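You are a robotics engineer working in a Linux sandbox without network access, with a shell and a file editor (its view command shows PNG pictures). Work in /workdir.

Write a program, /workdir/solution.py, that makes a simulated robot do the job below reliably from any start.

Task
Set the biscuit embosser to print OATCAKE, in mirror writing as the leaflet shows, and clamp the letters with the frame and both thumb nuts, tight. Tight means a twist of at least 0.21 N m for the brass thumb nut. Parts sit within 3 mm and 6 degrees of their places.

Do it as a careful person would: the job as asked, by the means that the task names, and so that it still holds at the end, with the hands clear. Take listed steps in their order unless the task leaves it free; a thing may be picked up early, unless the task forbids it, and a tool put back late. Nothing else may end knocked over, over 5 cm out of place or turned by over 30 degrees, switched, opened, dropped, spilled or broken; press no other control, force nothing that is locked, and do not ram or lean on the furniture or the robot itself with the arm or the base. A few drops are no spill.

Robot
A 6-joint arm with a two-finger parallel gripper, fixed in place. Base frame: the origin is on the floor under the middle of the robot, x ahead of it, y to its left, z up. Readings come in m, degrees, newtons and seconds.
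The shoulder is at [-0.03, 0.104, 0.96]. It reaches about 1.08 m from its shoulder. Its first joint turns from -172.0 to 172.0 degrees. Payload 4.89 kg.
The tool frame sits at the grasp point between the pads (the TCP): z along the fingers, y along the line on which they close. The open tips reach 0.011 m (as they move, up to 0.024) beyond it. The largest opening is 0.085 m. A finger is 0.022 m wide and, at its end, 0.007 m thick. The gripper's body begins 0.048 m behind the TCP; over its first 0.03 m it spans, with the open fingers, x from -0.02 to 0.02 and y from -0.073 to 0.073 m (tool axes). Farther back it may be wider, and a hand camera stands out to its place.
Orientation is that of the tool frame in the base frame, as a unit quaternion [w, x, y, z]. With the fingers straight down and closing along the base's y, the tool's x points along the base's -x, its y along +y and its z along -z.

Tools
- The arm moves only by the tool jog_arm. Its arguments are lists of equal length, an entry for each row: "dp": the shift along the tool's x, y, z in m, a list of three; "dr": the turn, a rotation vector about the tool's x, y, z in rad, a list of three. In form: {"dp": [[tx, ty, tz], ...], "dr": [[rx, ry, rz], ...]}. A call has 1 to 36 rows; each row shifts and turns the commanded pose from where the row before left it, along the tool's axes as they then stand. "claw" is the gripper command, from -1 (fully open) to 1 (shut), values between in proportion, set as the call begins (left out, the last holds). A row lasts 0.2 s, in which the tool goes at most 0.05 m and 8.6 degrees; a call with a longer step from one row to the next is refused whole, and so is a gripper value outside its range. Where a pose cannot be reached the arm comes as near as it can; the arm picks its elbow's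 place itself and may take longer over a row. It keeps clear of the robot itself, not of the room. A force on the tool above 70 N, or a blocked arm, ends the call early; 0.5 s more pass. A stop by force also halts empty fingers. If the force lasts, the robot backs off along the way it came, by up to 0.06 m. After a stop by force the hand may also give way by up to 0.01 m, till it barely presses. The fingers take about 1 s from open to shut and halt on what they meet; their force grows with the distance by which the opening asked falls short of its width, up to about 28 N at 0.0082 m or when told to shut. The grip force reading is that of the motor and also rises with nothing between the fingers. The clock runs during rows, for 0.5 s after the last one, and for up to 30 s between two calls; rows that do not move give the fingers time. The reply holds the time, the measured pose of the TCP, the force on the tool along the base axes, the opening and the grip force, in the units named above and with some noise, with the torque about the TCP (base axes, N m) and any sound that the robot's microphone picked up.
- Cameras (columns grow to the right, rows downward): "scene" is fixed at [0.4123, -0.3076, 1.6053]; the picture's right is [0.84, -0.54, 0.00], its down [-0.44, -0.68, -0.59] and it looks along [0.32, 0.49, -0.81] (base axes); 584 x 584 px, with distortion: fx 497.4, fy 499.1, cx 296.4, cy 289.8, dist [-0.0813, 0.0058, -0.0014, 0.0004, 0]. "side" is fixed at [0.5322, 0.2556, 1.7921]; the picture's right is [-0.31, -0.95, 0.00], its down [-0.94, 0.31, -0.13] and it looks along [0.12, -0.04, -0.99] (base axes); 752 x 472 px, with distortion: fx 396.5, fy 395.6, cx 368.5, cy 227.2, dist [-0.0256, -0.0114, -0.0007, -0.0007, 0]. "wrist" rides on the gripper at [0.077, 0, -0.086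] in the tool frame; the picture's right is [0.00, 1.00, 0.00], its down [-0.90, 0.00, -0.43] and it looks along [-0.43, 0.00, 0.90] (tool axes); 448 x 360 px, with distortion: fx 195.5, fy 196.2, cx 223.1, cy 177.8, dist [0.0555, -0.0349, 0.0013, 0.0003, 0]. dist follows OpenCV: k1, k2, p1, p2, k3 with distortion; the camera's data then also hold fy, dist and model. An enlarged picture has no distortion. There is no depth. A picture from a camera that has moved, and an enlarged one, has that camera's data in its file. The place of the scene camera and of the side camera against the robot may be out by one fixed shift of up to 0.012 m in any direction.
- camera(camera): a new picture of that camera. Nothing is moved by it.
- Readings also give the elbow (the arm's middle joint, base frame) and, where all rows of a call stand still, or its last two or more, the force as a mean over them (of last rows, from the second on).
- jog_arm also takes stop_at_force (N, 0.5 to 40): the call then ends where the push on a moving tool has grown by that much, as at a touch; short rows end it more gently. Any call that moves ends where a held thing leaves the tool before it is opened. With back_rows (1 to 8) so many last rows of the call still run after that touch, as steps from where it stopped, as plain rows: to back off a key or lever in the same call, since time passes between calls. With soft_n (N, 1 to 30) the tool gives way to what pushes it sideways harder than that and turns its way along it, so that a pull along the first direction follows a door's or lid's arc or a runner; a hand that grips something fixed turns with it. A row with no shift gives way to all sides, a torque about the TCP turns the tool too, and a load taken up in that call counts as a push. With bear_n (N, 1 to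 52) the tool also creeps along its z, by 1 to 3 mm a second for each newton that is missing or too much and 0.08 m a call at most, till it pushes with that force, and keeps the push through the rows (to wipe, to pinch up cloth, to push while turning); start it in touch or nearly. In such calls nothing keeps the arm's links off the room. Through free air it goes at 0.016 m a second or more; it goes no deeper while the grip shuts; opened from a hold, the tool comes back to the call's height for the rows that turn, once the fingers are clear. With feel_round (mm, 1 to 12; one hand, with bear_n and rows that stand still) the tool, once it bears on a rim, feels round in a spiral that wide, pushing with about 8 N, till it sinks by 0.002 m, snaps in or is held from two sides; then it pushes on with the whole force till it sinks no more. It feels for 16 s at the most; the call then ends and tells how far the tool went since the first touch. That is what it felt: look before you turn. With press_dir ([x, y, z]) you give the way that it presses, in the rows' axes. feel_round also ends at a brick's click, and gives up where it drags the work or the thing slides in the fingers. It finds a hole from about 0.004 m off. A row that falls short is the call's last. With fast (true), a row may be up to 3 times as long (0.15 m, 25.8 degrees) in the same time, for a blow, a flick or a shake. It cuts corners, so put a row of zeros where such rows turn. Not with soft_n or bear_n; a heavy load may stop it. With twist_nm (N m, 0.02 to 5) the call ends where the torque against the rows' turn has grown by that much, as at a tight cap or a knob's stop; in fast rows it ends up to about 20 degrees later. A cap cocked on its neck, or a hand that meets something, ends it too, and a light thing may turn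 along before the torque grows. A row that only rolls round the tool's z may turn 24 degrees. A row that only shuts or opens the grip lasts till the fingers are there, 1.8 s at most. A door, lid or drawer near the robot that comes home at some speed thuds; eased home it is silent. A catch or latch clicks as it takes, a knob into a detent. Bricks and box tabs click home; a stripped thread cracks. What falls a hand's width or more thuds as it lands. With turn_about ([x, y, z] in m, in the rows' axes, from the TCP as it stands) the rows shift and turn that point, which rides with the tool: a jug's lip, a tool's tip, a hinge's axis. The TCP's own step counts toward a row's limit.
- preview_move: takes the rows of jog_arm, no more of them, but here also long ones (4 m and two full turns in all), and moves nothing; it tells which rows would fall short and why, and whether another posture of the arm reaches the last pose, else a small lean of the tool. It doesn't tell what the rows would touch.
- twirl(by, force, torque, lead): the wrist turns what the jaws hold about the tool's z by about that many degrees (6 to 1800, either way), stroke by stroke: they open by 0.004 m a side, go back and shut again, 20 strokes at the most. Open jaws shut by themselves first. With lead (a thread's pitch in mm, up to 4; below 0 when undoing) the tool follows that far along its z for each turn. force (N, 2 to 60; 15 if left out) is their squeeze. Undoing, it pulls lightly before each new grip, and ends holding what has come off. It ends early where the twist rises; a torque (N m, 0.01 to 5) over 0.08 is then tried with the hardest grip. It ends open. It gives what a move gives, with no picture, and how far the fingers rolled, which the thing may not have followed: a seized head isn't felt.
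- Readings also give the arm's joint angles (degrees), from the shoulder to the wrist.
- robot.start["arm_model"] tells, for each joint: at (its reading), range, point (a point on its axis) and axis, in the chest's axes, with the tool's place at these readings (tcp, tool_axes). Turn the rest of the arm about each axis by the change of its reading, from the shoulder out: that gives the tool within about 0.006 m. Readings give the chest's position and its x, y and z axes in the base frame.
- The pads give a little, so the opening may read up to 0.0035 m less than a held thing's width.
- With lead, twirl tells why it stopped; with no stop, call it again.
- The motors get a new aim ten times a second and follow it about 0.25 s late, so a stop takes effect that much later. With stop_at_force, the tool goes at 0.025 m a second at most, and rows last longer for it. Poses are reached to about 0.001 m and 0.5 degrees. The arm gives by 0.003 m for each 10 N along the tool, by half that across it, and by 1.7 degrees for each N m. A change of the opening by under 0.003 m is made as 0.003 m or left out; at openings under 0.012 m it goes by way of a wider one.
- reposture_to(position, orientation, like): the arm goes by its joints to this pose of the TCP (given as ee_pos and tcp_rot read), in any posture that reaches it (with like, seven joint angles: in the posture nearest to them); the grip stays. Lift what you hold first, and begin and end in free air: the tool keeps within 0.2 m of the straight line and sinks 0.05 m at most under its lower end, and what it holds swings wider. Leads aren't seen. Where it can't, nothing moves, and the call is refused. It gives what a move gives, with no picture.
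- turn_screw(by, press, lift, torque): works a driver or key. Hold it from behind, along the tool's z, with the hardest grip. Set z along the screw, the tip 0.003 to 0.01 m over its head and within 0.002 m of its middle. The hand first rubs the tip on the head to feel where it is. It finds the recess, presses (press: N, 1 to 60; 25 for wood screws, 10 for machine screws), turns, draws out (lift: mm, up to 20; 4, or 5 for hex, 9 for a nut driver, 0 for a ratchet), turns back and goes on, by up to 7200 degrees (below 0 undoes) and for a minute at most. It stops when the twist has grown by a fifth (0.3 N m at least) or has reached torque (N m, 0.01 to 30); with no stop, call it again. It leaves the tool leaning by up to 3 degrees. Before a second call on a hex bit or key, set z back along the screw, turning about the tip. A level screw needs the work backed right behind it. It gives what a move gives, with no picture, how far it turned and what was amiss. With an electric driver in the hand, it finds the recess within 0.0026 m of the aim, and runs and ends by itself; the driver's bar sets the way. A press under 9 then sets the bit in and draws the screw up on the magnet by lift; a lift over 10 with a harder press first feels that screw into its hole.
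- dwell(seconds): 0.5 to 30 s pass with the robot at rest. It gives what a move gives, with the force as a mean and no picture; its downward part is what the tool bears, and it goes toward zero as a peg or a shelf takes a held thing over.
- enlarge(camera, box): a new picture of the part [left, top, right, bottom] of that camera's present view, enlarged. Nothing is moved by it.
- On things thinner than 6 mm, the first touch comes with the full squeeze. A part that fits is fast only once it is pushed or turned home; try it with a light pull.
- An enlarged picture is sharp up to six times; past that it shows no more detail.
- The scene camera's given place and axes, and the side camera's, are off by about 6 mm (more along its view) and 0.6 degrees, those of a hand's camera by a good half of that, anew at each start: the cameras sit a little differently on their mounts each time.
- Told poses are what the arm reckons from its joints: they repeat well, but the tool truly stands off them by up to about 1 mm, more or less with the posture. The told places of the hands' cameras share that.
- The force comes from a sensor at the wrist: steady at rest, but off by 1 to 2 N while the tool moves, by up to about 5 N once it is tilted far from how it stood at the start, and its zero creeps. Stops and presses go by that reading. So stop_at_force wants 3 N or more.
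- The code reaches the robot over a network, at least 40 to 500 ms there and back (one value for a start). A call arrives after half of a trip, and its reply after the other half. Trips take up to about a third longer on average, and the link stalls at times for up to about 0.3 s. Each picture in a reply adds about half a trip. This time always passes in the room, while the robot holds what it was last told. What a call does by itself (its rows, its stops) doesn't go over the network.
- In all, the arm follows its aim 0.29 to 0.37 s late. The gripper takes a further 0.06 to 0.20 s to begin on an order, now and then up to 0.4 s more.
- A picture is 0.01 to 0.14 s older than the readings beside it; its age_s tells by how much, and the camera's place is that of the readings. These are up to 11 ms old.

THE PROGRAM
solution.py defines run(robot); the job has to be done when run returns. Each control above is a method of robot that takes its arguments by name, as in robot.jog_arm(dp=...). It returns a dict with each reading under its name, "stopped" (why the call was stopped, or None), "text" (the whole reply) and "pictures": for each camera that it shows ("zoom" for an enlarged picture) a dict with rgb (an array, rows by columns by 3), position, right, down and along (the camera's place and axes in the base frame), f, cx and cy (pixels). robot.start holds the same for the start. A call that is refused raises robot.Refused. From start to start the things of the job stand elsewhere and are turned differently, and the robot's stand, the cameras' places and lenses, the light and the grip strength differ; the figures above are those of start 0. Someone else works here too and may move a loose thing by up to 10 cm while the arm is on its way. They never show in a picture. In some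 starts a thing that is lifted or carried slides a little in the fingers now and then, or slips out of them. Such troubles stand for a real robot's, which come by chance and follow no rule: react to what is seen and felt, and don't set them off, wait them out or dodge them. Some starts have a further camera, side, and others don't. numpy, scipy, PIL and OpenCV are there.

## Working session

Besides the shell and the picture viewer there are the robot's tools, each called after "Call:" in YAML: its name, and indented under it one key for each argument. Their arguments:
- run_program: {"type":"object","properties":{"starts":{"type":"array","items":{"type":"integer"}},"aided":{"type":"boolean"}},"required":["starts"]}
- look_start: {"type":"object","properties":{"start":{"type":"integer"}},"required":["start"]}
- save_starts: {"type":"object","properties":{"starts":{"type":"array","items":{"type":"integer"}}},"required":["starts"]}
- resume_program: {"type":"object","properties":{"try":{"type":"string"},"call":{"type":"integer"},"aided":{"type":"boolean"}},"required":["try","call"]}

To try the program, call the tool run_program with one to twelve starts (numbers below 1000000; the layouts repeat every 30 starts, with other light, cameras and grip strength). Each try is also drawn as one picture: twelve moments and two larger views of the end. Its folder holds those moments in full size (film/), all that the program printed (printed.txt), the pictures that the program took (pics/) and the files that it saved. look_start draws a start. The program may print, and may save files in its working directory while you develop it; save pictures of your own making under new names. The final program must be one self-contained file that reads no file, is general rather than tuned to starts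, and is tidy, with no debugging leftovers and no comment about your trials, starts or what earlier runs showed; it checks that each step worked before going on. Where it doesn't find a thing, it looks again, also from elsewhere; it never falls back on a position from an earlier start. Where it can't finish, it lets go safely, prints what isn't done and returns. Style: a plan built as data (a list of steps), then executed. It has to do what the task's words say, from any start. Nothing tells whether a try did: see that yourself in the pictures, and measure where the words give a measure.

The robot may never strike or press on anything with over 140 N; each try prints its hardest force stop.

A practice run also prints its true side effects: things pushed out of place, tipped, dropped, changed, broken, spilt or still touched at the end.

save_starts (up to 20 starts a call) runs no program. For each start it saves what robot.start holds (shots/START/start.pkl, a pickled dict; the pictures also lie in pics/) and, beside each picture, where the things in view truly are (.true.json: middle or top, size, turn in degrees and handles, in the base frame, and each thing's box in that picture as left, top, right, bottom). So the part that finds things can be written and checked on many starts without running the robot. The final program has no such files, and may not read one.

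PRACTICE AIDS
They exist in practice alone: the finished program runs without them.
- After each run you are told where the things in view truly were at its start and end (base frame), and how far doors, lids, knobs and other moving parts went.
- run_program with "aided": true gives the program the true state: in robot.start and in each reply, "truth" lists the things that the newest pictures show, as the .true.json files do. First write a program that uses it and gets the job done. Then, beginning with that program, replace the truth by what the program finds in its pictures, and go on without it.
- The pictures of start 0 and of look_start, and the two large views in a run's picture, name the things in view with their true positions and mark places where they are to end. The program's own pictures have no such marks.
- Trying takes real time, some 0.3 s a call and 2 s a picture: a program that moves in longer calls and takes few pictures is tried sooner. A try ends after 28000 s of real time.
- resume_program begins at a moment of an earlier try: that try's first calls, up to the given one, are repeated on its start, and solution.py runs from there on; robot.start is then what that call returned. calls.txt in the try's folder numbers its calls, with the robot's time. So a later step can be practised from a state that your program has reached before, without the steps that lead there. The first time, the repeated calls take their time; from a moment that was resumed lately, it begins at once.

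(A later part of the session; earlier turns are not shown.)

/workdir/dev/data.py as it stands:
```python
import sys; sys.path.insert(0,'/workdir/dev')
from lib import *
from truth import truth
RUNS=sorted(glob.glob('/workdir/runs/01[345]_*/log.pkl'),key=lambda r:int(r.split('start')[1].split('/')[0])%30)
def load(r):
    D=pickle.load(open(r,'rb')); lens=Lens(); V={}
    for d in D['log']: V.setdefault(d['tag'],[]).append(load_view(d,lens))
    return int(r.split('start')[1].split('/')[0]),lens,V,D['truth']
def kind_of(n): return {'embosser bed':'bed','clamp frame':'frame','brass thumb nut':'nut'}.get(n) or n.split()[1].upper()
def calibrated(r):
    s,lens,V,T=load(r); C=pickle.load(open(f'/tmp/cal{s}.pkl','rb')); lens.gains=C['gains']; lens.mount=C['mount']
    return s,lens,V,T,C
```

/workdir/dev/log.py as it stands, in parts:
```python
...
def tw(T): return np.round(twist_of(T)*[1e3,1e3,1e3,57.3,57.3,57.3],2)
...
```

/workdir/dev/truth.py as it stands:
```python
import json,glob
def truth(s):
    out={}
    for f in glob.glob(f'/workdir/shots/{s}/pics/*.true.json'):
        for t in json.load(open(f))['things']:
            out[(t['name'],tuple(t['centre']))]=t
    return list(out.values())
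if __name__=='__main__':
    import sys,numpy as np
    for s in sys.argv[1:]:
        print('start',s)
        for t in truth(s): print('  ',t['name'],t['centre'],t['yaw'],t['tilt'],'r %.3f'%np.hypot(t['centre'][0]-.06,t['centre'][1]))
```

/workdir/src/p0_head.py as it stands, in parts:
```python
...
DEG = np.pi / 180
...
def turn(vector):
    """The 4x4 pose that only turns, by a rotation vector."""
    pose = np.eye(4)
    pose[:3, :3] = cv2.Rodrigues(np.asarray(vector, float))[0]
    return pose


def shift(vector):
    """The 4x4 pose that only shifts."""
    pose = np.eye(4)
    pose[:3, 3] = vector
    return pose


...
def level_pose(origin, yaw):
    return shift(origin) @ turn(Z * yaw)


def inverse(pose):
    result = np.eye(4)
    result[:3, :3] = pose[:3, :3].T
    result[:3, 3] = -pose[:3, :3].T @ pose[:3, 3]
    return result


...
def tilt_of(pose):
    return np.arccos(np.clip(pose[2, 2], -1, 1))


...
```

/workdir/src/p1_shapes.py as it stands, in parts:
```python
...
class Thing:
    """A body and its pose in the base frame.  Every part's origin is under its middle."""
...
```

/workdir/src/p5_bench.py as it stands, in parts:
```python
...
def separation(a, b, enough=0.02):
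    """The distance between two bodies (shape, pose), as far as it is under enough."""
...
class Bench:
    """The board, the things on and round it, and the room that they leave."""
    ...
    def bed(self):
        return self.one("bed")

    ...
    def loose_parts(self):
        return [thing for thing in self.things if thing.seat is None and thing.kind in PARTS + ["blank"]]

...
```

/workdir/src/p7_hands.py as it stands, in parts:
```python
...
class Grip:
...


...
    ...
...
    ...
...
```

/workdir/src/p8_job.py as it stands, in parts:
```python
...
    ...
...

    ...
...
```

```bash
        """Finds the bed, takes the board's height from it and checks the blocks that were in it."""
        bench = self.bench
        guess = find_bed(views, bench.board.pose)
        if bench.bed is None and guess is None:
            return
        bed = bench.bed or Thing("bed", level_pose(guess[:3, 3], yaw_of(guess) % np.pi - np.pi))
        bench.things += [] if bench.bed else [bed]
        if guess is not None:
            guess = guess @ turn(Z * np.pi * np.round((yaw_of(bed.pose) - yaw_of(guess)) / np.pi))
            if gap(guess, bed.pose)[0] > 5 * MM or gap(guess, bed.pose)[1] > 3 * DEG:
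                bench.put_bed(guess)
        close = self.bed_views()
        pose, score = fit_thing("bed", bed.pose, close + views, bench.bodies(bed), SLIDING)
        pose = fit(bed.shape, pose, close + views, bench.bodies(bed), LEVEL, (1.5, 0.8, 0.5))[0]
        if score < 0.45 and not bench.fitted():
            bench.things.remove(bed)
            return
        bench.board.pose[2, 3] = pose[2, 3]
        bench.put_bed(pose)
        bench.things = [thing for thing in bench.things if thing.seat is None or self.in_place(thing, close)]

    def bed_views(self):
        views = [self.view_of(apply(self.bench.bed.pose, (x, 0, 0.025)), 0.075, bearing, 25, 0.2)
                 for x, bearing in ((-0.06, 60), (0.06, -60))]
        return [view for view in views if view]

    def in_place(self, thing, views):
        """Whether the views show a fitted thing where it belongs."""
        pose, score = fit_thing(thing.kind, thing.pose, views, self.bench.bodies(thing), SLIDING, (2.5, 1.2, 0.6))
        distance, angle = gap(pose, thing.pose)
        return score > 0.45 and distance < 2.5 * MM and (angle < 4 * DEG or thing.kind == "nut")

    def unexplained(self, view, colour, things):
        """Where the view shows the colour, but none of the things.  WHITE is whatever hides the board."""
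        if colour != WHITE:
            clouds = [thing.corners[(thing.shape.corner_colours == colour) | (thing.kind == "lump")] for thing in things]
            return view.mask(colour) & ~view.covered(clouds, 3 * MM)
        pixels = np.moveaxis(np.mgrid[:view.size[1], :view.size[0]][::-1], 0, -1)
        mask = (self.bench.inset(view.on_level(pixels, self.bench.level)) > 6 * MM) & ~view.mask(BLUE)
        mask &= ~view.covered([thing.corners for thing in things], 4 * MM)
        return cv2.morphologyEx(mask.astype(np.uint8), cv2.MORPH_OPEN, np.ones((11, 11), np.uint8)) > 0

    def locate_parts(self, colour, views):
        """Explains the patches of a colour, the largest first."""
        bench, dismissed, tried = self.bench, [], []
        height = bench.level + (0.022 if colour == RED else 0.008)
        for _ in range(2 * len(PARTS)):
            sightings = [(view, pixels, view.on_level(pixels.mean(0), height)) for view in views
                         for pixels in patches(self.unexplained(view, colour, bench.things + dismissed), 25, 2)]
            sightings = [sighting for sighting in sightings if bench.in_work_area(sighting[2])
                         and all(np.linalg.norm(sighting[2] - point) > 5 * MM for point in tried)]
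            if not sightings:
                return
            view, pixels, point = max(sightings, key=lambda s: len(s[1]) * (0.1 + s[0].inside(s[1], 3).all()))
            tried.append(point)
            thing, score = identify(colour, [(view, pixels)], [other for other in views if other.shows(point)],
                                    bench.bodies(), bench.ground_at(point))
            if score < 0.68 or colour == WHITE or not self.stands_free(thing):
                thing = self.inspect(colour, point)
            if thing:
                bench.things.append(thing)
            else:
                dismissed.append(Thing("lump", shift((*point[:2], bench.ground_at(point)))))

    def stands_free(self, thing):
        """Whether an upright thing is clear of the board's edge and of all that it might lean on."""
        insets = self.bench.inset(thing.corners)
        raised = shift(Z * 3 * MM) @ thing.pose
        return (insets.min() > 0 or insets.max() < -3 * MM) and self.bench.room((thing.shape, raised), thing) > 2 * MM

    def inspect(self, colour, point):
        """Identifies the thing near the point, in whatever pose, from all round."""
        bench, sightings = self.bench, []
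        views = self.views_of(point, 0.04, ROUND)
        for view in views:
            sightings += [(view, pixels) for pixels in patches(self.unexplained(view, colour, bench.things), 60, 6)
                          if np.linalg.norm(pixels.mean(0) - view.project(point)) * view.pixel_size(point) < 0.032][:1]
        if len(sightings) < 2:
            return None
        thing, score = identify(colour, sightings, views, bench.bodies())
        if score < 0.55:
            return None
        ground = bench.ground_at(thing.middle)
        if tilt_of(thing.pose) < 3 * DEG and abs(thing.pose[2, 3] - ground) < 2.5 * MM:
            upright = level_pose((*thing.pose[:2, 3], ground), yaw_of(thing.pose))
            thing.pose = fit_thing(thing.kind, upright, views, bench.bodies(), SLIDING)[0]
        return thing


'''
s=s.replace('''        return [view for view in views if view]



# ----''','''        return [view for view in views if view]


# ----''')
open('/workdir/src/p6_eyes.py','w').write(s)
E
cat > src/p7_hands.py <<'E'
# ---------------------------------------------------------------- grips

LEANS = [sign * lean for lean in (10, 20, 30, 38, 45, 52) for sign in (-1, 1)]
APPROACH = 0.035    # the last stretch to a grip runs along the tool's axis


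@dataclass(eq=False)
class Grip:
    tool: np.ndarray    # the tool's pose in the thing's frame
    width: float
    cost: float         # 0 for a grip that the part can be fitted from


def grip_family(closings, width, depth, leans=(0,), offsets=(0,), base=STILL, cost=0.0):
    """Grips that lean about the closing line, with the fingers' lowest corner at a depth (degrees and mm)."""
    grips = []
    for closing, lean, offset in product(closings, leans, offsets):
        tips = np.array([offset * np.sign(lean), 0, depth + 11 * abs(np.sin(lean * DEG))]) * MM
        tool = (base @ turn(Z * closing * DEG) @ shift(tips) @ turn(Y * lean * DEG) @ FINGERS_DOWN
                @ shift(-Z * tip_reach(width * MM)))
        grips.append(Grip(tool, width * MM, cost + abs(lean) / 20))
    return grips


@lru_cache(maxsize=None)
def grips_for(kind):
    ends, sides, all_round = (0, 180), (90, 270), range(0, 360, 15)
    if kind == "frame":
        return grip_family(ends, 52, 1.2)
    if kind == "nut":
        upside_down = shift(Z * NUT_HEIGHT * MM) @ turn(X * np.pi)
        return (grip_family(all_round, 29, 7) + grip_family(all_round, 29, 3, LEANS, (0, -4))
                + grip_family(all_round, 29, 3, LEANS, (0, -4), upside_down, 1))
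    upside_down = shift(Z * BLOCK_HEIGHT * MM) @ turn(X * np.pi)
    return (grip_family(ends, 26, 13) + grip_family(ends, 26, 12.5, LEANS, (0, 2.5))
            + grip_family(sides, 22, 9, [0] + LEANS, cost=0.5)
            + grip_family(ends, 36, 16, LEANS, (0, 2.5), upside_down, 1))


def landings(thing):
    """The orientations in which a thing may be set down, the best first; from a small tilt it rocks upright."""
    upright = [STILL] + [turn(heading(side * DEG) * 15 * DEG) for side in range(0, 360, 90)]
    on_side = [turn(heading(side * DEG) * np.pi / 2)
               for side in (range(0, 360, 15) if thing.kind == "nut" else (90, 270))]
    return on_side if tilt_of(thing.pose) > 125 * DEG else upright


def is_upright(thing):
    return tilt_of(thing.pose) < 0.1 * DEG


# ---------------------------------------------------------------- picking up and setting down

NUDGED = (2 * MM,) * 3 + (3 * DEG,) * 2 + (10 * DEG,)
HELD_FIRM = (2 * MM, 0.7 * MM, 0.5 * MM, 0.3 * DEG, 0.4 * DEG, 0.5 * DEG)
HELD_SLID = (8 * MM, 0.7 * MM, 8 * MM, 0.3 * DEG, 15 * DEG, 0.5 * DEG)


class Handler(Surveyor):
    """Picks things up and sets them down."""

    def __init__(self, robot):
        super().__init__(robot)
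        self.grip, self.taken_from = None, None
        self.used = Counter()    # how often each thing's grips were tried, so that retries differ

    def above(self, tool, opening):
        """The tool pose from which the open hand comes down to a grip."""
        back = tool @ shift(-Z * APPROACH)
        return shift(Z * max(0, self.bench.level + CRUISE - lowest([(hand_shape(round(opening / MM)), back)]))) @ back

    def room_to_grip(self, thing, tool, width, opening):
        """The least room that the hand has on its way into a grip and out of it."""
        room = self.bench.hand_room(tool, width, thing)
        for pose in (tool, tool @ shift(-Z * APPROACH / 2), self.above(tool, opening), shift(Z * 0.075) @ tool):
            if room > 0:
                room = min(room, self.bench.hand_room(pose, opening, *([] if pose is tool else [thing])))
        return room

    def ways_to_grip(self, thing, grips):
        """The (grip, opening) pairs that the hand has room for, the best first."""
        ways = []
        for grip, spare in product(grips, (0.016, 0.009)):
            tool = thing.pose @ grip.tool
            lean = np.pi - tilt_of(tool)
            if lean < 56 * DEG:
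                room = self.room_to_grip(thing, tool, grip.width, grip.width + spare)
                merit = (min(room, 4 * MM) / MM - grip.cost - lean / (40 * DEG) + 50 * spare
                         - 0.2 * abs(self.linkage.solve(tool)[1]) - 1.5 * self.used[thing.kind, grip])
                ways += [(merit, grip, grip.width + spare)] if room > 0.6 * MM else []
        return [way[1:] for way in sorted(ways, key=lambda way: -way[0])]

    def views_along(self, thing):
        """Pictures of a thing from where the hand is: one of each end of a long thing, and one of the whole."""
        if thing.kind not in ("bed", "frame"):
            return [self.arm.look(square(thing.middle, 0.032))]
        ends = [apply(thing.pose, (x * MM, 0, thing.shape.middle[2])) for x in (-STUD_X, STUD_X)]
        return [self.arm.look(square(end, 0.04)) for end in ends] + [self.arm.look(thing.corners)]

    def confirm(self, thing):
        """Measures a thing again, as it may have been moved."""
        play = NUDGED if not is_upright(thing) else LEVEL if thing.kind == "frame" else SLIDING
        pose, score = fit_thing(thing.kind, thing.pose, self.views_along(thing), self.bench.bodies(thing), play)
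        if score < 0.55:
            raise Trouble(f"the {thing.kind} is not where it was")
        thing.pose = from_axes(thing.pose[:3, 0], pose[:3, 2], pose[:3, 3]) if thing.kind == "nut" else pose

    def close_on(self, thing, grip, opening, squeeze=0.0):
        """Comes down from above a thing and closes on it."""
        tool = thing.pose @ grip.tool
        self.arm.move(tool @ shift(-Z * APPROACH), rest=True)
        if self.arm.move(tool, stride=0.005, stop_at_force=6) and gap(self.arm.pose, tool)[0] > 3 * MM:
            self.arm.move(tool @ shift(-Z * APPROACH))
            raise Trouble(f"the fingers met something at the {thing.kind}")
        self.arm.set_opening(squeeze)
        if abs(self.arm.opening - grip.width) > 3.6 * MM:
            self.arm.set_opening(opening)
            self.arm.move(tool @ shift(-Z * APPROACH))
            raise Trouble(f"the fingers did not close on the {thing.kind} as they should")

    def pick(self, thing, grip, opening):
        self.travel(self.above(thing.pose @ grip.tool, opening), opening)
        self.confirm(thing)
        self.used[thing.kind, grip] += 1
        self.close_on(thing, grip, opening)
        self.held, self.hold, self.grip, self.taken_from = thing, inverse(grip.tool), grip, thing.pose
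        self.arm.move(shift(Z * 0.012) @ self.arm.aim, stride=0.004)
        self.arm.move(self.lifted(self.arm.aim), stride=0.02)
        self.check_grip()
        self.used[thing.kind, grip] -= 1

    def still_holds(self):
        return self.held is not None and abs(self.arm.opening - self.grip.width) < 4 * MM

    def check_grip(self):
        if not self.still_holds():
            raise Trouble(f"the {self.held.kind} has slipped from the fingers")

    def measure_hold(self, views):
        """Finds how the held thing sits between the pads, in which it may have slid."""
        thing, guess = self.held, self.arm.pose @ self.hold
        spin = (0.5,) if thing.kind == "nut" else HELD_FIRM[5:]
        firm = fit_thing(thing.kind, guess, views, (), HELD_FIRM[:5] + spin, (2, 1, 0.6))
        slid = fit_thing(thing.kind, guess, views, (), HELD_SLID[:5] + spin, (7, 3, 1.5, 0.8, 0.6))
        pose, score = slid if slid[1] > firm[1] + 0.06 else firm
        if score < 0.35:
            raise Trouble(f"the {thing.kind} cannot be made out in the fingers")
        thing.pose = from_axes(guess[:3, 0], pose[:3, 2], pose[:3, 3]) if thing.kind == "nut" else pose
        self.hold = inverse(self.arm.pose) @ thing.pose

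    def release(self):
        """Opens a little, draws back and rises."""
        opening = self.grip.width + 0.009
        self.arm.set_opening(opening)
        self.held = None
        self.arm.move(self.arm.aim @ shift(-Z * APPROACH), self.above(self.arm.aim, opening), stride=0.02, rest=True)

    def places_for(self, thing, hold, kept_clear=()):
        """Yields poses on free spots in which the hand can set the thing down from this hold."""
        now = thing.pose @ inverse(hold)
        for landing in landings(thing):
            if np.pi - tilt_of(landing @ inverse(hold)) > 56 * DEG:
                continue
            turns = sorted((turn(Z * yaw * DEG) @ landing for yaw in range(0, 360, 30)),
                           key=lambda pose: gap(pose @ inverse(hold), now)[1])
            for spot, pose in product(self.bench.free_spots(thing, kept_clear)[:60:4], turns):
                pose = shift(spot - Z * lowest([(thing.shape, pose)])) @ pose
                if self.room_to_grip(thing, pose @ inverse(hold), 0.029, 0.045) > 1.5 * MM:
                    yield pose

    def set_down(self, pose):
        """Lowers the held thing till it touches, and lets go; tells whether that was at the pose."""
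        thing, tool = self.held, pose @ inverse(self.hold)
        self.travel(self.lifted(tool))
        self.check_grip()
        if not self.arm.move(shift(Z * 0.008) @ tool, stride=0.005, stop_at_force=5):
            self.arm.move(shift(-Z * 0.006) @ tool, stride=0.0015, stop_at_force=4)
        self.check_grip()
        if self.arm.pose[2, 3] > tool[2, 3] + 0.012:
            self.arm.move(self.lifted(self.arm.aim))
            return False
        self.release()
        thing.pose = pose
        if tilt_of(pose) < 20 * DEG and thing.kind != "frame":
            thing.pose = level_pose((*pose[:2, 3], self.bench.level), yaw_of(pose))
        return True

    def restage(self, thing, kept_clear=()):
        """Sets a part down upright on a free spot; one that is upside down is laid on its side."""
        grips = [grip for grip in grips_for(thing.kind)
                 if any(np.pi - tilt_of(landing @ grip.tool) < 56 * DEG for landing in landings(thing))]
        for grip, opening in self.ways_to_grip(thing, grips)[:40]:
            pose = next(self.places_for(thing, inverse(grip.tool), kept_clear), None)
            if pose is not None:
                self.pick(thing, grip, opening)
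                if not self.set_down(pose):
                    raise Trouble(f"the spot for the {thing.kind} was not free")
                self.find_again(thing)
                return
        raise Trouble(f"there is no way to take hold of the {thing.kind}")

    def find_again(self, thing):
        """Measures a part that has just been set down, as it may have rocked or rolled."""
        self.bench.things.remove(thing)
        colour, point = BRASS if thing.kind == "nut" else RED, thing.middle
        view = self.view_of(point, 0.04, 0, 8, 0.2) if is_upright(thing) else None
        pose, score = fit_thing(thing.kind, thing.pose, [view], self.bench.bodies(), SLIDING,
                                (7, 3, 1.5, 0.6)) if view else (None, 0)
        found = Thing(thing.kind, pose) if score > 0.68 else self.inspect(colour, point)
        if found is None:
            raise Trouble(f"the {thing.kind} is not where it was set down")
        self.bench.things.append(found)

    def let_go(self):
        """Frees the hand after a trouble: what it holds is set down, not dropped."""
        if self.still_holds():
            thing = self.held
            try:
                self.arm.move(self.lifted(self.arm.aim), stride=0.01)
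                thing.pose = self.arm.pose @ self.hold
                places = [] if thing.kind == "frame" else list(islice(self.places_for(thing, self.hold), 0, 40, 13))
                if any(self.set_down(pose) for pose in places + [self.taken_from]):
                    return
            except Trouble:
                pass
            if self.still_holds():
                self.arm.move(shift(-Z * (CRUISE + 0.03)) @ self.arm.aim, stride=0.004, stop_at_force=4)
                self.release()
        self.held = None
        if self.arm.opening > 0.015 and self.arm.grip_force > 10:
            self.arm.set_opening(min(self.arm.opening + 0.008, WIDEST))
        self.arm.move(self.lifted(self.arm.aim), stride=0.02)


E
cat > src/p8_job.py <<'E'
# ---------------------------------------------------------------- the job

FRAME_SEAT = shift(Z * (POCKET_FLOOR + FOOT_HEIGHT) * MM)
THREAD_PITCH = 1.3 * MM
THREAD_LENGTH = 7.2 * MM    # a nut slides down its stud to this far above its seat
SECTOR = 54 * DEG           # the letters leave the fingers this much room to turn a nut
NUT_OPENING, NUT_SQUEEZE = 0.036, 0.024


def pocket_seat(place):
    """The seat of the word's letter at that place; the word runs from right to left."""
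    return shift(np.array([((len(WORD) - 1) / 2 - place) * POCKET_PITCH, 0, POCKET_FLOOR]) * MM)


def nut_seat(side):
    return FRAME_SEAT @ shift(np.array([side * STUD_X, 0, FRAME_THICKNESS]) * MM)


class Job(Handler):
    """The steps of the plan.  Each does nothing if its work is already done."""

    # ---- the bed

    def reach_to_spare(self, bed):
        return min(self.linkage.solve(bed @ nut_seat(side) @ shift(Z * 0.08) @ FINGERS_DOWN)[2] for side in (-1, 1))

    def ready_bed(self):
        """Slides the bed a little nearer if the hand could not stand upright over its studs."""
        bench, bed = self.bench, self.bench.bed
        if self.reach_to_spare(bed.pose) > 0.010:
            return
        goal = self.nearer_place(bed)
        way = [(bed.shape, between(bed.pose, goal, share)) for share in (0, 0.33, 0.67, 1)]
        grips = [Grip(turn(X * lean * DEG) @ shift(X * x) @ grip.tool, grip.width, abs(lean) / 3 + abs(x) * 10)
                 for grip, lean, x in product(grip_family((0, 180), 60, 6), (0, -4, 4, -8, 8), (0, -0.04, 0.04))]
        self.clear([(shape, shift(Z * 2 * MM) @ pose) for shape, pose in way[1:]], way)
        for grip, opening in self.ways_to_grip(bed, grips):
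            if bench.hand_room(goal @ grip.tool, opening, bed) > 0:
                self.travel(self.above(bed.pose @ grip.tool, opening), opening)
                self.track_bed(self.views_along(bed))
                self.close_on(bed, grip, opening, grip.width - 0.006)
                self.arm.move(goal @ grip.tool, stride=0.003, stop_at_force=30)
                bench.put_bed(level_pose((*(self.arm.pose @ inverse(grip.tool))[:2, 3], bench.level), yaw_of(goal)))
                self.grip = grip
                self.release()
                self.track_bed(self.bed_views())
                break
        if self.reach_to_spare(bed.pose) < 0.007:
            raise Trouble("the bed is out of reach")

    def nearer_place(self, bed):
        """The least slide and turn that bring the bed within reach and push nothing that must stay."""
        bench, inward = self.bench, -self.linkage.outward(bed.middle)
        raised, movable = shift(Z * 0.006), bench.loose_parts() + bench.fitted() + [bed]
        movable.remove(bench.one("frame"))
        moves = sorted(product(np.arange(0, 0.046, 0.003), np.arange(-24, 25, 4) * DEG),
                       key=lambda move: move[0] + 0.06 * abs(move[1]))
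        for wanted, (slide, angle) in product((0.018, 0.011), moves):
            goal = shift(slide * inward) @ bed.pose @ turn(Z * angle)
            if self.reach_to_spare(goal) > wanted and bench.room((bed.shape, raised @ goal), *movable) > 4 * MM:
                return goal
        raise Trouble("there is no room to bring the bed nearer")

    def track_bed(self, views):
        """Measures the bed again, by the frame once that hides it."""
        bench = self.bench
        marker = bench.one("frame") if self.frame_fitted() else bench.bed
        pose, score = fit_thing(marker.kind, marker.pose, views, bench.bodies(marker), SLIDING, (2.5, 1.2, 0.6))
        if score < 0.5:
            raise Trouble("the bed is not where it was")
        bench.put_bed(pose if marker is bench.bed else pose @ inverse(marker.seat))

    def clear(self, bodies, kept_clear=()):
        """Moves loose parts out of the way of the bodies."""
        for thing in self.bench.loose_parts():
            if thing.kind != "frame" and any(separation(body, thing.body) < 1.5 * MM for body in bodies):
                self.restage(thing, kept_clear)

    # ---- fitting the parts

    def take(self, kind, seat):
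        """Picks a part of this kind up in a grip that it can be fitted from, by way of other grips if need be."""
        bench = self.bench
        for _ in range(4):
            parts = [thing for thing in bench.loose_parts() if thing.kind == kind]
            if not parts and bench.one("blank"):
                self.restage(bench.one("blank"))
                continue
            for thing in sorted(parts, key=lambda thing: gap(thing.pose, bench.bed.pose @ seat)[0]):
                ways = self.ways_to_grip(thing, [grip for grip in grips_for(kind) if grip.cost == 0])
                if ways:
                    self.pick(thing, *ways[0])
                    return
            if not parts or kind == "frame":
                break
            self.restage(parts[0])
        raise Trouble(f"the {kind} could not be taken")

    def held_seat(self, seat):
        """The seat, turned as the held part's symmetry allows so that the fingers close across the bed."""
        spins = {"nut": range(0, 360, 15), "frame": (0, 180), "O": (0, 180)}.get(self.held.kind, (0,))
        seats = [seat @ turn(Z * spin * DEG) for spin in spins]
        seats = [pose for pose in seats if abs((pose @ inverse(self.hold))[1, 1]) > np.cos(7.6 * DEG)] or seats
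        return min(seats, key=lambda pose: gap(self.bench.bed.pose @ pose @ inverse(self.hold), self.arm.aim)[1])

    def sight(self, seat):
        """Hovers by the seat, measures the bed and the held part, and gives the tool pose that fits it."""
        bench, thing = self.bench, self.held
        aside = {"frame": 0.05, "nut": 0.015}.get(thing.kind, 0) * -self.linkage.outward(bench.bed.middle)
        self.travel(shift(aside + Z * 0.018 * (thing.kind == "nut"))
                    @ self.lifted(bench.bed.pose @ seat @ inverse(self.hold)))
        self.check_grip()
        close = self.views_along(thing)
        self.measure_hold(close)
        goal = bench.bed.pose @ seat
        if thing.kind == "frame":
            self.track_bed(self.views_along(bench.bed))
        else:
            close = [self.arm.look(square(goal[:3, 3] + Z * 0.01, 0.045))]
            self.track_bed(close + [self.arm.look(bench.bed.corners)])
        goal = bench.bed.pose @ seat
        if thing.kind == "nut":
            stud, score = fit(SHAPES["stud"], shift((*goal[:2, 3], bench.level + STUD_TOP * MM)), close,
                              [thing.body], (MM, MM, 1e-7, 1e-6, 1e-6, 1e-6), (1.5, 0.8, 0.5))
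            goal[:2, 3] = stud[:2, 3] if score > 0.4 else goal[:2, 3]
        tool = goal @ inverse(self.hold)
        if np.pi - tilt_of(tool) > 12 * DEG or gap(self.hold, inverse(self.grip.tool))[0] > 6 * MM:
            raise Trouble(f"the {thing.kind} has slid too far in the fingers")
        return tool

    def lower(self, tool, entry, slack):
        """Lowers the held part, and feels for its way where it catches; tells whether it is home."""
        arm = self.arm
        arm.move(self.lifted(tool), rest=True)
        if not arm.move(shift(Z * (entry + 0.005)) @ tool, stride=0.005, stop_at_force=6):
            arm.move(shift(Z * (entry + 0.004)) @ tool, rest=True)
            arm.move(shift(-Z * 0.003) @ tool, stride=0.002, stop_at_force=6)
        for push in (dict(bear_n=8), dict(bear_n=5, feel_round=4)) * 2:
            self.check_grip()
            height = arm.pose[2, 3] - tool[2, 3]
            if height < slack or height > entry + 0.004:
                break
            arm.rows([STILL] * 4, **push)
        return arm.pose[2, 3] - tool[2, 3] < slack

    def fit_part(self, kind, seat, entry, slack=2.5 * MM):
        """Brings a part to its seat, which it begins to enter at this height above it."""
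        bench = self.bench
        if bench.at_seat(seat):
            return
        goal = bench.bed.pose @ seat
        grip = grips_for(kind)[0]
        self.clear([(SHAPES[kind], shift(Z * by) @ goal) for by in (0, 0.02)]
                   + [(hand_shape(round(grip.width / MM) + 4), goal @ grip.tool)])
        self.take(kind, seat)
        thing, seat = self.held, self.held_seat(seat)
        for _ in range(3):
            if self.lower(self.sight(seat), entry, slack):
                thing.seat, thing.pose = seat, bench.bed.pose @ seat
                self.release()
                return thing
            self.arm.move(self.lifted(self.arm.aim), stride=0.01)
        raise Trouble(f"the {kind} would not go in")

    def set_block(self, place):
        block = self.fit_part(WORD[place], pocket_seat(place), (POCKET_RIM - POCKET_FLOOR) * MM)
        if block:
            views = self.views_along(block)
            self.track_bed(views + [self.arm.look(self.bench.bed.corners)])
            if not self.in_place(block, views):
                block.seat = None
                raise Trouble(f"the {block.kind} does not sit in its pocket")

    def lay_frame(self):
        frame = self.fit_part("frame", FRAME_SEAT, (STUD_TOP - POCKET_FLOOR - FOOT_HEIGHT) * MM)
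        if frame:
            pose, score = fit(frame.shape, frame.pose, self.views_along(frame), self.bench.bodies(frame), FREE)
            if score < 0.5 or np.abs(apply(pose, frame.shape.corners) - frame.corners)[:, 2].max() > 4 * MM:
                frame.seat = None
                raise Trouble("the frame does not lie on the blocks' feet")

    # ---- the nuts

    def put_nut(self, side):
        seat = shift(Z * THREAD_LENGTH) @ nut_seat(side)
        self.fit_part("nut", seat, STUD_TOP * MM - seat[2, 3], 4 * MM)

    def stroke_start(self, nut):
        """The tool pose, closing nearly across the bed, from which a nut is turned."""
        tips = self.bench.bed.pose @ shift((*nut.seat[:2, 3], 0.037 + tip_reach(0.029)))
        tools = [tips @ turn(Z * (flip + SECTOR / 2)) @ FINGERS_DOWN for flip in (0, np.pi)]
        return min(tools, key=lambda tool: gap(tool, self.arm.aim)[1] + 9 * (not all(
            self.linkage.reaches(tool @ turn(Z * by)) for by in (0, SECTOR))))

    def measure_nut(self, nut):
        """Looks at a nut on its stud from above; gives its height over its seat."""
        bench = self.bench
        self.travel(self.above(self.stroke_start(nut), NUT_OPENING), NUT_OPENING)
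        views = [self.arm.look(square(nut.middle, 0.035))]
        self.track_bed(views + [self.arm.look(bench.bed.corners)])
        pose, score = max((fit_thing("nut", shift(Z * by * MM) @ nut.pose, views, bench.bodies(nut),
                                     (0.5 * MM, 0.5 * MM, 0.01, 1e-6, 1e-6, 0.5), (2, 1, 0.5)) for by in (-2, 2)),
                          key=lambda result: result[1])
        if score < 0.4:
            nut.seat = None
            raise Trouble("a nut is not on its stud")
        nut.seat = inverse(bench.bed.pose) @ pose
        nut.pose = pose
        return nut.seat[2, 3] - nut_seat(1)[2, 3]

    def reach_round(self, nut):
        """Lowers the open fingers round a nut that has just been measured."""
        start = self.stroke_start(nut)
        self.arm.move(start @ shift(-Z * 0.02), rest=True)
        if self.arm.move(start, stride=0.004, stop_at_force=6):
            raise Trouble("the fingers met something beside a nut")
        return start

    def swing_back(self, start):
        """Opens and returns to the start of a stroke."""
        self.arm.roll(rotation_vector(inverse(self.arm.aim) @ start)[2], 23 * DEG, claw=claw_for(NUT_OPENING))
        if sum(gap(self.arm.aim, start)) > 1e-4:
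            self.arm.move(start)

    def run_down(self, side):
        """Spins a nut down to just above the frame, which one tight nut alone would lever up."""
        nut = self.bench.at_seat(nut_seat(side))
        for _ in range(5):
            height = 0 if nut.twist else self.measure_nut(nut)
            if height < 1.4 * MM:
                return
            start = self.reach_round(nut)
            turns = min((height - 0.7 * MM) / THREAD_PITCH, 4)
            for count in range(round(turns * 2 * np.pi / SECTOR)):
                press = dict(bear_n=4) if count < 3 and height > THREAD_LENGTH - 2 * MM else dict(twist_nm=0.13)
                stopped = self.arm.roll(SECTOR, 19 * DEG, claw=claw_for(NUT_SQUEEZE), **press)
                self.swing_back(start)
                if stopped and "twist_nm" in press:
                    break
                nut.seat = shift(-Z * THREAD_PITCH * SECTOR / (2 * np.pi)) @ nut.seat
        raise Trouble("a nut does not run down its stud")

    def tighten(self, side, twist):
        """Turns a nut until the wrist, at rest, feels this twist (N m)."""
        arm, nut = self.arm, self.bench.at_seat(nut_seat(side))
        if nut.twist >= twist:
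            return
        self.measure_nut(nut)
        start = self.reach_round(nut)
        for _ in range(20):
            zero = np.mean([arm.rows([STILL] * 2) or arm.torque[2] for _ in range(2)])
            if arm.roll(SECTOR, 6 * DEG, claw=1.0, twist_nm=0.09):
                while rotation_vector(inverse(start) @ arm.aim)[2] < SECTOR and nut.twist < twist:
                    arm.rows([turn(Z * 3 * DEG), STILL, STILL])
                    if arm.torque[2] - zero >= twist:
                        nut.twist = twist
            self.swing_back(start)
            if nut.twist >= twist:
                return
        raise Trouble("a nut does not come tight")

    # ---- the end

    def check_result(self):
        views = self.bed_views()
        self.track_bed(views)
        for thing in self.bench.fitted():
            if thing.kind == "nut":
                thing.seat = nut_seat(np.sign(thing.seat[0, 3]))
                thing.pose = self.bench.bed.pose @ thing.seat
            if not self.in_place(thing, views):
                raise Trouble(f"the {thing.kind} is not seen in its place")

    def stand_clear(self):
        point = self.arm.aim[:3, 3]
        self.travel(shift(0.12 * (Z - self.linkage.outward(point))) @ self.lifted(self.arm.aim))


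E
cat > src/p9_plan.py <<'E'
# ---------------------------------------------------------------- the plan

TIGHT = 0.33       # N m, with a good margin over the 0.21 that is asked for
TRIES, ALL_TRIES = 5, 16


@dataclass(frozen=True)
class Step:
    title: str
    action: str
    arguments: tuple = ()


def make_plan():
    """The leaflet's order: T, A, O, then E, K, A, C, the frame and the two nuts."""
    sides = {1: "right", -1: "left"}
    plan = [Step("bring the bed within reach", "ready_bed")]
    plan += [Step(f"set letter {place + 1}, {WORD[place]}", "set_block", (place,)) for place in (2, 1, 0, 6, 5, 4, 3)]
    plan += [Step("lay the frame over the letters", "lay_frame")]
    for side, name in sides.items():
        plan += [Step(f"put the {name} nut on its stud", "put_nut", (side,)),
                 Step(f"run the {name} nut down", "run_down", (side,))]
    plan += [Step(f"turn the {sides[side]} nut to {twist} N m", "tighten", (side, twist))
             for side, twist in ((-1, 0.10), (1, 0.2), (-1, TIGHT), (1, TIGHT))]
    return plan + [Step("check the result", "check_result")]


def run(robot):
    job, plan = Job(robot), make_plan()
    failures, done = Counter(), 0
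    while done < len(plan) and max(failures.values(), default=0) < TRIES and sum(failures.values()) < ALL_TRIES:
        try:
            job.survey()
            done = 0
            for step in plan:
                getattr(job, step.action)(*step.arguments)
                done += 1
        except (Trouble, robot.Refused) as trouble:
            print(f"Trouble at '{plan[done].title}': {trouble}")
            failures[done] += 1
            job.let_go()
    try:
        job.stand_clear()
    except (Trouble, robot.Refused) as trouble:
        print(f"The hand could not be drawn back: {trouble}")
    for step in plan[done:]:
        print("Not done:", step.title)
E
sed -i 's/from itertools import combinations, product/from itertools import combinations, islice, product/' src/p0_head.py
sed -i 's/        self.pose, self.opening = tool_pose(reply), reply\["gripper_width"\]/        self.pose, self.opening, self.grip_force = tool_pose(reply), reply["gripper_width"], reply["gripper_force"]/' src/p3_arm.py
cat > dev/log.py <<'E'


# ======== DEV TAIL
import pickle, time, traceback
np.set_printoptions(suppress=True,linewidth=200)
def show(T): return '%s yaw %.1f tilt %.1f'%(np.round(T[:3,3]*1e3,1), yaw_of(T)/DEG, tilt_of(T)/DEG)
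def tw(T): return np.round(twist_of(T)*[1e3,1e3,1e3,57.3,57.3,57.3],2)
class Spy:
    def __init__(s, robot): s.r=robot; s.start=robot.start; s.Refused=robot.Refused; s.n=0; s.t=0; s.pic=0
    def __getattr__(s, name):
        f=getattr(s.r,name)
        def call(**kw):
            r=f(**kw); s.n+=1; s.t=r.get('t',s.t); s.pic+=name=='enlarge'
            if name!='enlarge' and (r.get('stopped') or 'bear_n' in kw):
                print('     #%d'%s.n,{k:(len(v) if k=='dp' else round(v,2)) for k,v in kw.items() if k!='dr'},'p',np.round(np.array(r['ee_pos'])*1e3,1),'F',r['wrist_force'],'T',r['ft_torque'],'w',r['gripper_width'],str(r.get('stopped'))[:70])
            return r
        return call
SPY=None; VIEWS=[]; JOB=None
def say(*a): print('#%d t%.0f v%d'%(SPY.n,SPY.t,len(VIEWS)),*a)
_look=Arm.look
def look(self,points=None):
    v=_look(self,points); v.no=len(VIEWS)
    VIEWS.append(dict(jpg=cv2.imencode('.png',np.clip(v.rgb+.5,0,255).astype(np.uint8))[1],told=v.told,f=v.f,centre=v.centre,tool=v.hand[0][1],opening=round(self.opening/MM),call=SPY.n)); return v
Arm.look=look
FITS=[]; DEPTH=[0]
def _wrapfit(f,name):
    def g(*a,**k):
        DEPTH[0]+=1
        try: r=f(*a,**k)
        finally: DEPTH[0]-=1
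        if DEPTH[0]==0 and name!='identify':
            kind=a[0] if isinstance(a[0],str) else next(n for n,s in SHAPES.items() if s is a[0])
            print('       fit%d'%len(FITS),kind,'v',[v.no for v in a[2]][:3],tw(inverse(a[1])@r[0]),'%.2f'%r[1])
            others=a[3] if len(a)>3 else k.get('others',())
            FITS.append(dict(kind=kind,guess=a[1],pose=r[0],score=r[1],views=[v.no for v in a[2]],others=[(next(n for n,s in SHAPES.items() if s is o[0]),o[1]) for o in others],rest=a[4:],kw={x:y for x,y in k.items() if x!='others'}))
        elif DEPTH[0]==0: print('       identify',r[0].kind,show(r[0].pose),'%.2f'%r[1],'v',[v.no for v in a[2]])
        return r
    return g
fit=_wrapfit(fit,'fit'); fit_thing=_wrapfit(fit_thing,'fit_thing'); identify=_wrapfit(identify,'identify')
def _wrap(name):
    f=getattr(Job,name)
    def g(self,*a,**k):
        d=[x.kind if isinstance(x,Thing) else 'grip(c%.1f w%.0f)'%(x.cost,x.width/MM) if isinstance(x,Grip) else round(x,3) if isinstance(x,(int,float)) else x for x in a if isinstance(x,(Thing,Grip,int,float,str))]
        say(name,*d); r=f(self,*a,**k)
        if name=='lower': say('  lowered',r,tw(inverse(a[0])@self.arm.pose),'hold',tw(self.grip.tool@self.hold))
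        if name=='measure_nut': say('  height %.2f'%(r/MM))
        if name=='tighten': say('  twist',self.arm.torque)
        if name=='survey': print('   level %.1f'%(self.bench.level/MM),[(t.kind,np.round(t.middle*1e3).astype(int).tolist(),round(tilt_of(t.pose)/DEG)) for t in self.bench.things])
        return r
    setattr(Job,name,g)
for _n in 'survey inspect pick restage set_down let_go ready_bed set_block lay_frame put_nut run_down tighten check_result lower measure_nut'.split(): _wrap(_n)
_init=Job.__init__
def init(self,robot):
    global JOB; JOB=self; _init(self,robot)
Job.__init__=init
_run=run
def run(robot):
    global SPY; SPY=Spy(robot)
    try: _run(SPY)
    except Exception: print(traceback.format_exc())
    say('END cpu %.0f'%time.process_time())
    pickle.dump(dict(views=VIEWS,fits=FITS,mount=JOB.arm.lens.mount,gains=JOB.arm.lens.gains,things=[(t.kind,t.pose,t.seat) for t in JOB.bench.things] if JOB.bench else None,board=JOB.bench and JOB.bench.board.pose),open('dev.pkl','wb'))
E
./build.sh dev/log.py; python3 -m pyflakes solution.py 2>/dev/null | head
```

```text
1804 solution.py
```

```bash
cd /workdir/dev && cat > g1.py <<'E'
from data import *
class Fake:
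    Refused=RuntimeError
    def __init__(s,n): s.start=pickle.load(open(f'/workdir/shots/{n}/start.pkl','rb'))
def job_for(n):
    j=Job(Fake(n)); T=truth(n); f=[t for t in T if 'frame' in t['name']][0]['centre']
    j.bench=Bench(level_pose([f[0]+.11,f[1],.75],-np.pi/2),j.linkage); odd=[]
    for t in T:
        if not t['name'].startswith(('letter','brass','clamp','embosser bed')): continue
        k=kind_of(t['name']); yaw=t['yaw']*DEG
        if k=='bed': yaw=yaw%np.pi-np.pi
        if k in 'LR': continue
        th=Thing(k,level_pose([*t['centre'][:2],t['foot_top_z'][0]],yaw)); th.odd=t['tilt']>3
        j.bench.things.append(th)
    j.bench.things+=[Thing('L',level_pose([f[0]+.09,f[1]-.2,.75],-81*DEG)),Thing('R',level_pose([f[0]+.18,f[1]+.27,.75],-94*DEG))]
    return j
if __name__=='__main__':
  for n in map(int,sys.argv[1:]) if sys.argv[1:] else range(30):
    j=job_for(n); b=j.bench; t0=time.time(); out=[]
    sp=j.reach_to_spare(b.bed.pose); out.append('spare %.0f'%(sp*1e3))
    if sp<0.010:
        try:
            g=j.nearer_place(b.bed); out.append('drag %s'%tw(inverse(b.bed.pose)@g)[[0,1,5]])
            grips = [Grip(turn(X * lean * DEG) @ shift(X * x) @ grip.tool, grip.width, abs(lean) / 3 + abs(x) * 10) for grip, lean, x in product(grip_family((0, 180), 60, 6), (0, -4, 4, -8, 8), (0, -0.04, 0.04))]
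            w=j.ways_to_grip(b.bed,grips); out.append('%d ways cost %.1f'%(len(w),w[0][0].cost if w else -1))
            out.append('in way %s'%[t.kind for t in b.loose_parts() if separation((b.bed.shape,g),t.body)<.0015])
        except Trouble as e: out.append(str(e))
    for th in b.loose_parts():
        if th.odd: continue
        w=j.ways_to_grip(th,[g for g in grips_for(th.kind) if g.cost==0])
        if not w:
            grips=[grip for grip in grips_for(th.kind) if any(np.pi - tilt_of(landing @ grip.tool) < 56 * DEG for landing in landings(th))]
            w=j.ways_to_grip(th,grips)
            p=w and next(j.places_for(th,inverse(w[0][0].tool)),None)
            out.append('| %s restage %d ways'%(th.kind,len(w))+(' lean %.0f w%.0f/%.0f %s'%(180-tilt_of(w[0][0].tool)/DEG,w[0][0].width*1e3,w[0][1]*1e3,'ok' if p is not None else 'NOPLACE') if w else ' NONE'))
    print(n,*out,'%.1fs'%(time.time()-t0),flush=True)
E
python3 g1.py
```

```text
0 spare 52 | O restage 54 ways lean 10 w22/38 ok | T restage 28 ways lean 38 w26/42 ok 1.2s
1 spare 160 | O restage 68 ways lean 10 w26/42 ok 1.2s
2 spare 98 | T restage 20 ways lean 20 w22/38 ok 0.7s
3 spare 34 | O restage 52 ways lean 20 w26/42 ok | T restage 60 ways lean 10 w26/42 ok | C restage 40 ways lean 10 w26/42 ok 2.0s
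4 spare 21 | O restage 36 ways lean 10 w26/42 ok | E restage 44 ways lean 20 w26/42 ok 1.2s
5 spare 68 0.6s
6 spare 121 | T restage 12 ways lean 10 w22/38 ok 0.8s
7 spare 49 | O restage 56 ways lean 10 w26/42 ok | A restage 62 ways lean 10 w26/42 ok 1.6s
8 spare 68 | O restage 22 ways lean 10 w22/38 ok | A restage 60 ways lean 10 w26/42 ok 0.9s
9 spare 20 | O restage 48 ways lean 20 w26/42 ok | T restage 36 ways lean 10 w26/42 ok | E restage 12 ways lean 20 w26/42 ok 1.3s
10 spare 115 | T restage 14 ways lean 10 w26/42 ok 0.6s
11 spare 19 | O restage 16 ways lean 10 w26/42 ok | C restage 60 ways lean 10 w22/38 ok | E restage 32 ways lean 30 w22/38 ok 1.6s
12 spare 51 | O restage 20 ways lean 10 w26/42 ok | T restage 72 ways lean 10 w26/42 ok 1.4s
13 spare 5 drag [ 1.9  -2.32  8.  ] 60 ways cost 0.0 in way [] 0.9s
14 spare -17 drag [  3.4  -29.81   4.  ] 28 ways cost 0.4 in way [] | O restage 22 ways lean 10 w22/38 ok | T restage 24 ways lean 10 w26/42 ok 0.9s
15 spare 92 0.8s
16 spare 28 | T restage 24 ways lean 30 w26/42 ok 0.7s
17 spare 115 0.6s
18 spare 87 0.7s
19 spare 122 | T restage 46 ways lean 10 w26/42 ok 1.1s
20 spare 68 | O restage 62 ways lean 10 w26/42 ok | A restage 62 ways lean 10 w26/42 ok | T restage 72 ways lean 10 w26/42 ok 2.0s
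21 spare 46 | O restage 20 ways lean 10 w22/38 ok | T restage 32 ways lean 20 w22/38 ok 1.1s
22 spare 34 | O restage 16 ways lean 20 w26/42 ok | T restage 24 ways lean 38 w26/42 ok | C restage 46 ways lean 10 w26/42 ok | E restage 12 ways lean 10 w22/38 ok 1.5s
23 spare 176 0.5s
24 spare 21 | T restage 36 ways lean 10 w26/42 ok 0.9s
25 spare -18 drag [ -3.84 -23.69  -8.  ] 32 ways cost 0.0 in way [] 0.9s
26 spare 220 0.7s
27 spare 146 | T restage 12 ways lean 10 w22/38 ok | C restage 12 ways lean 0 w22/38 ok 1.6s
28 spare 51 0.6s
29 spare 115 | T restage 40 ways lean 10 w26/42 ok 0.8s
```

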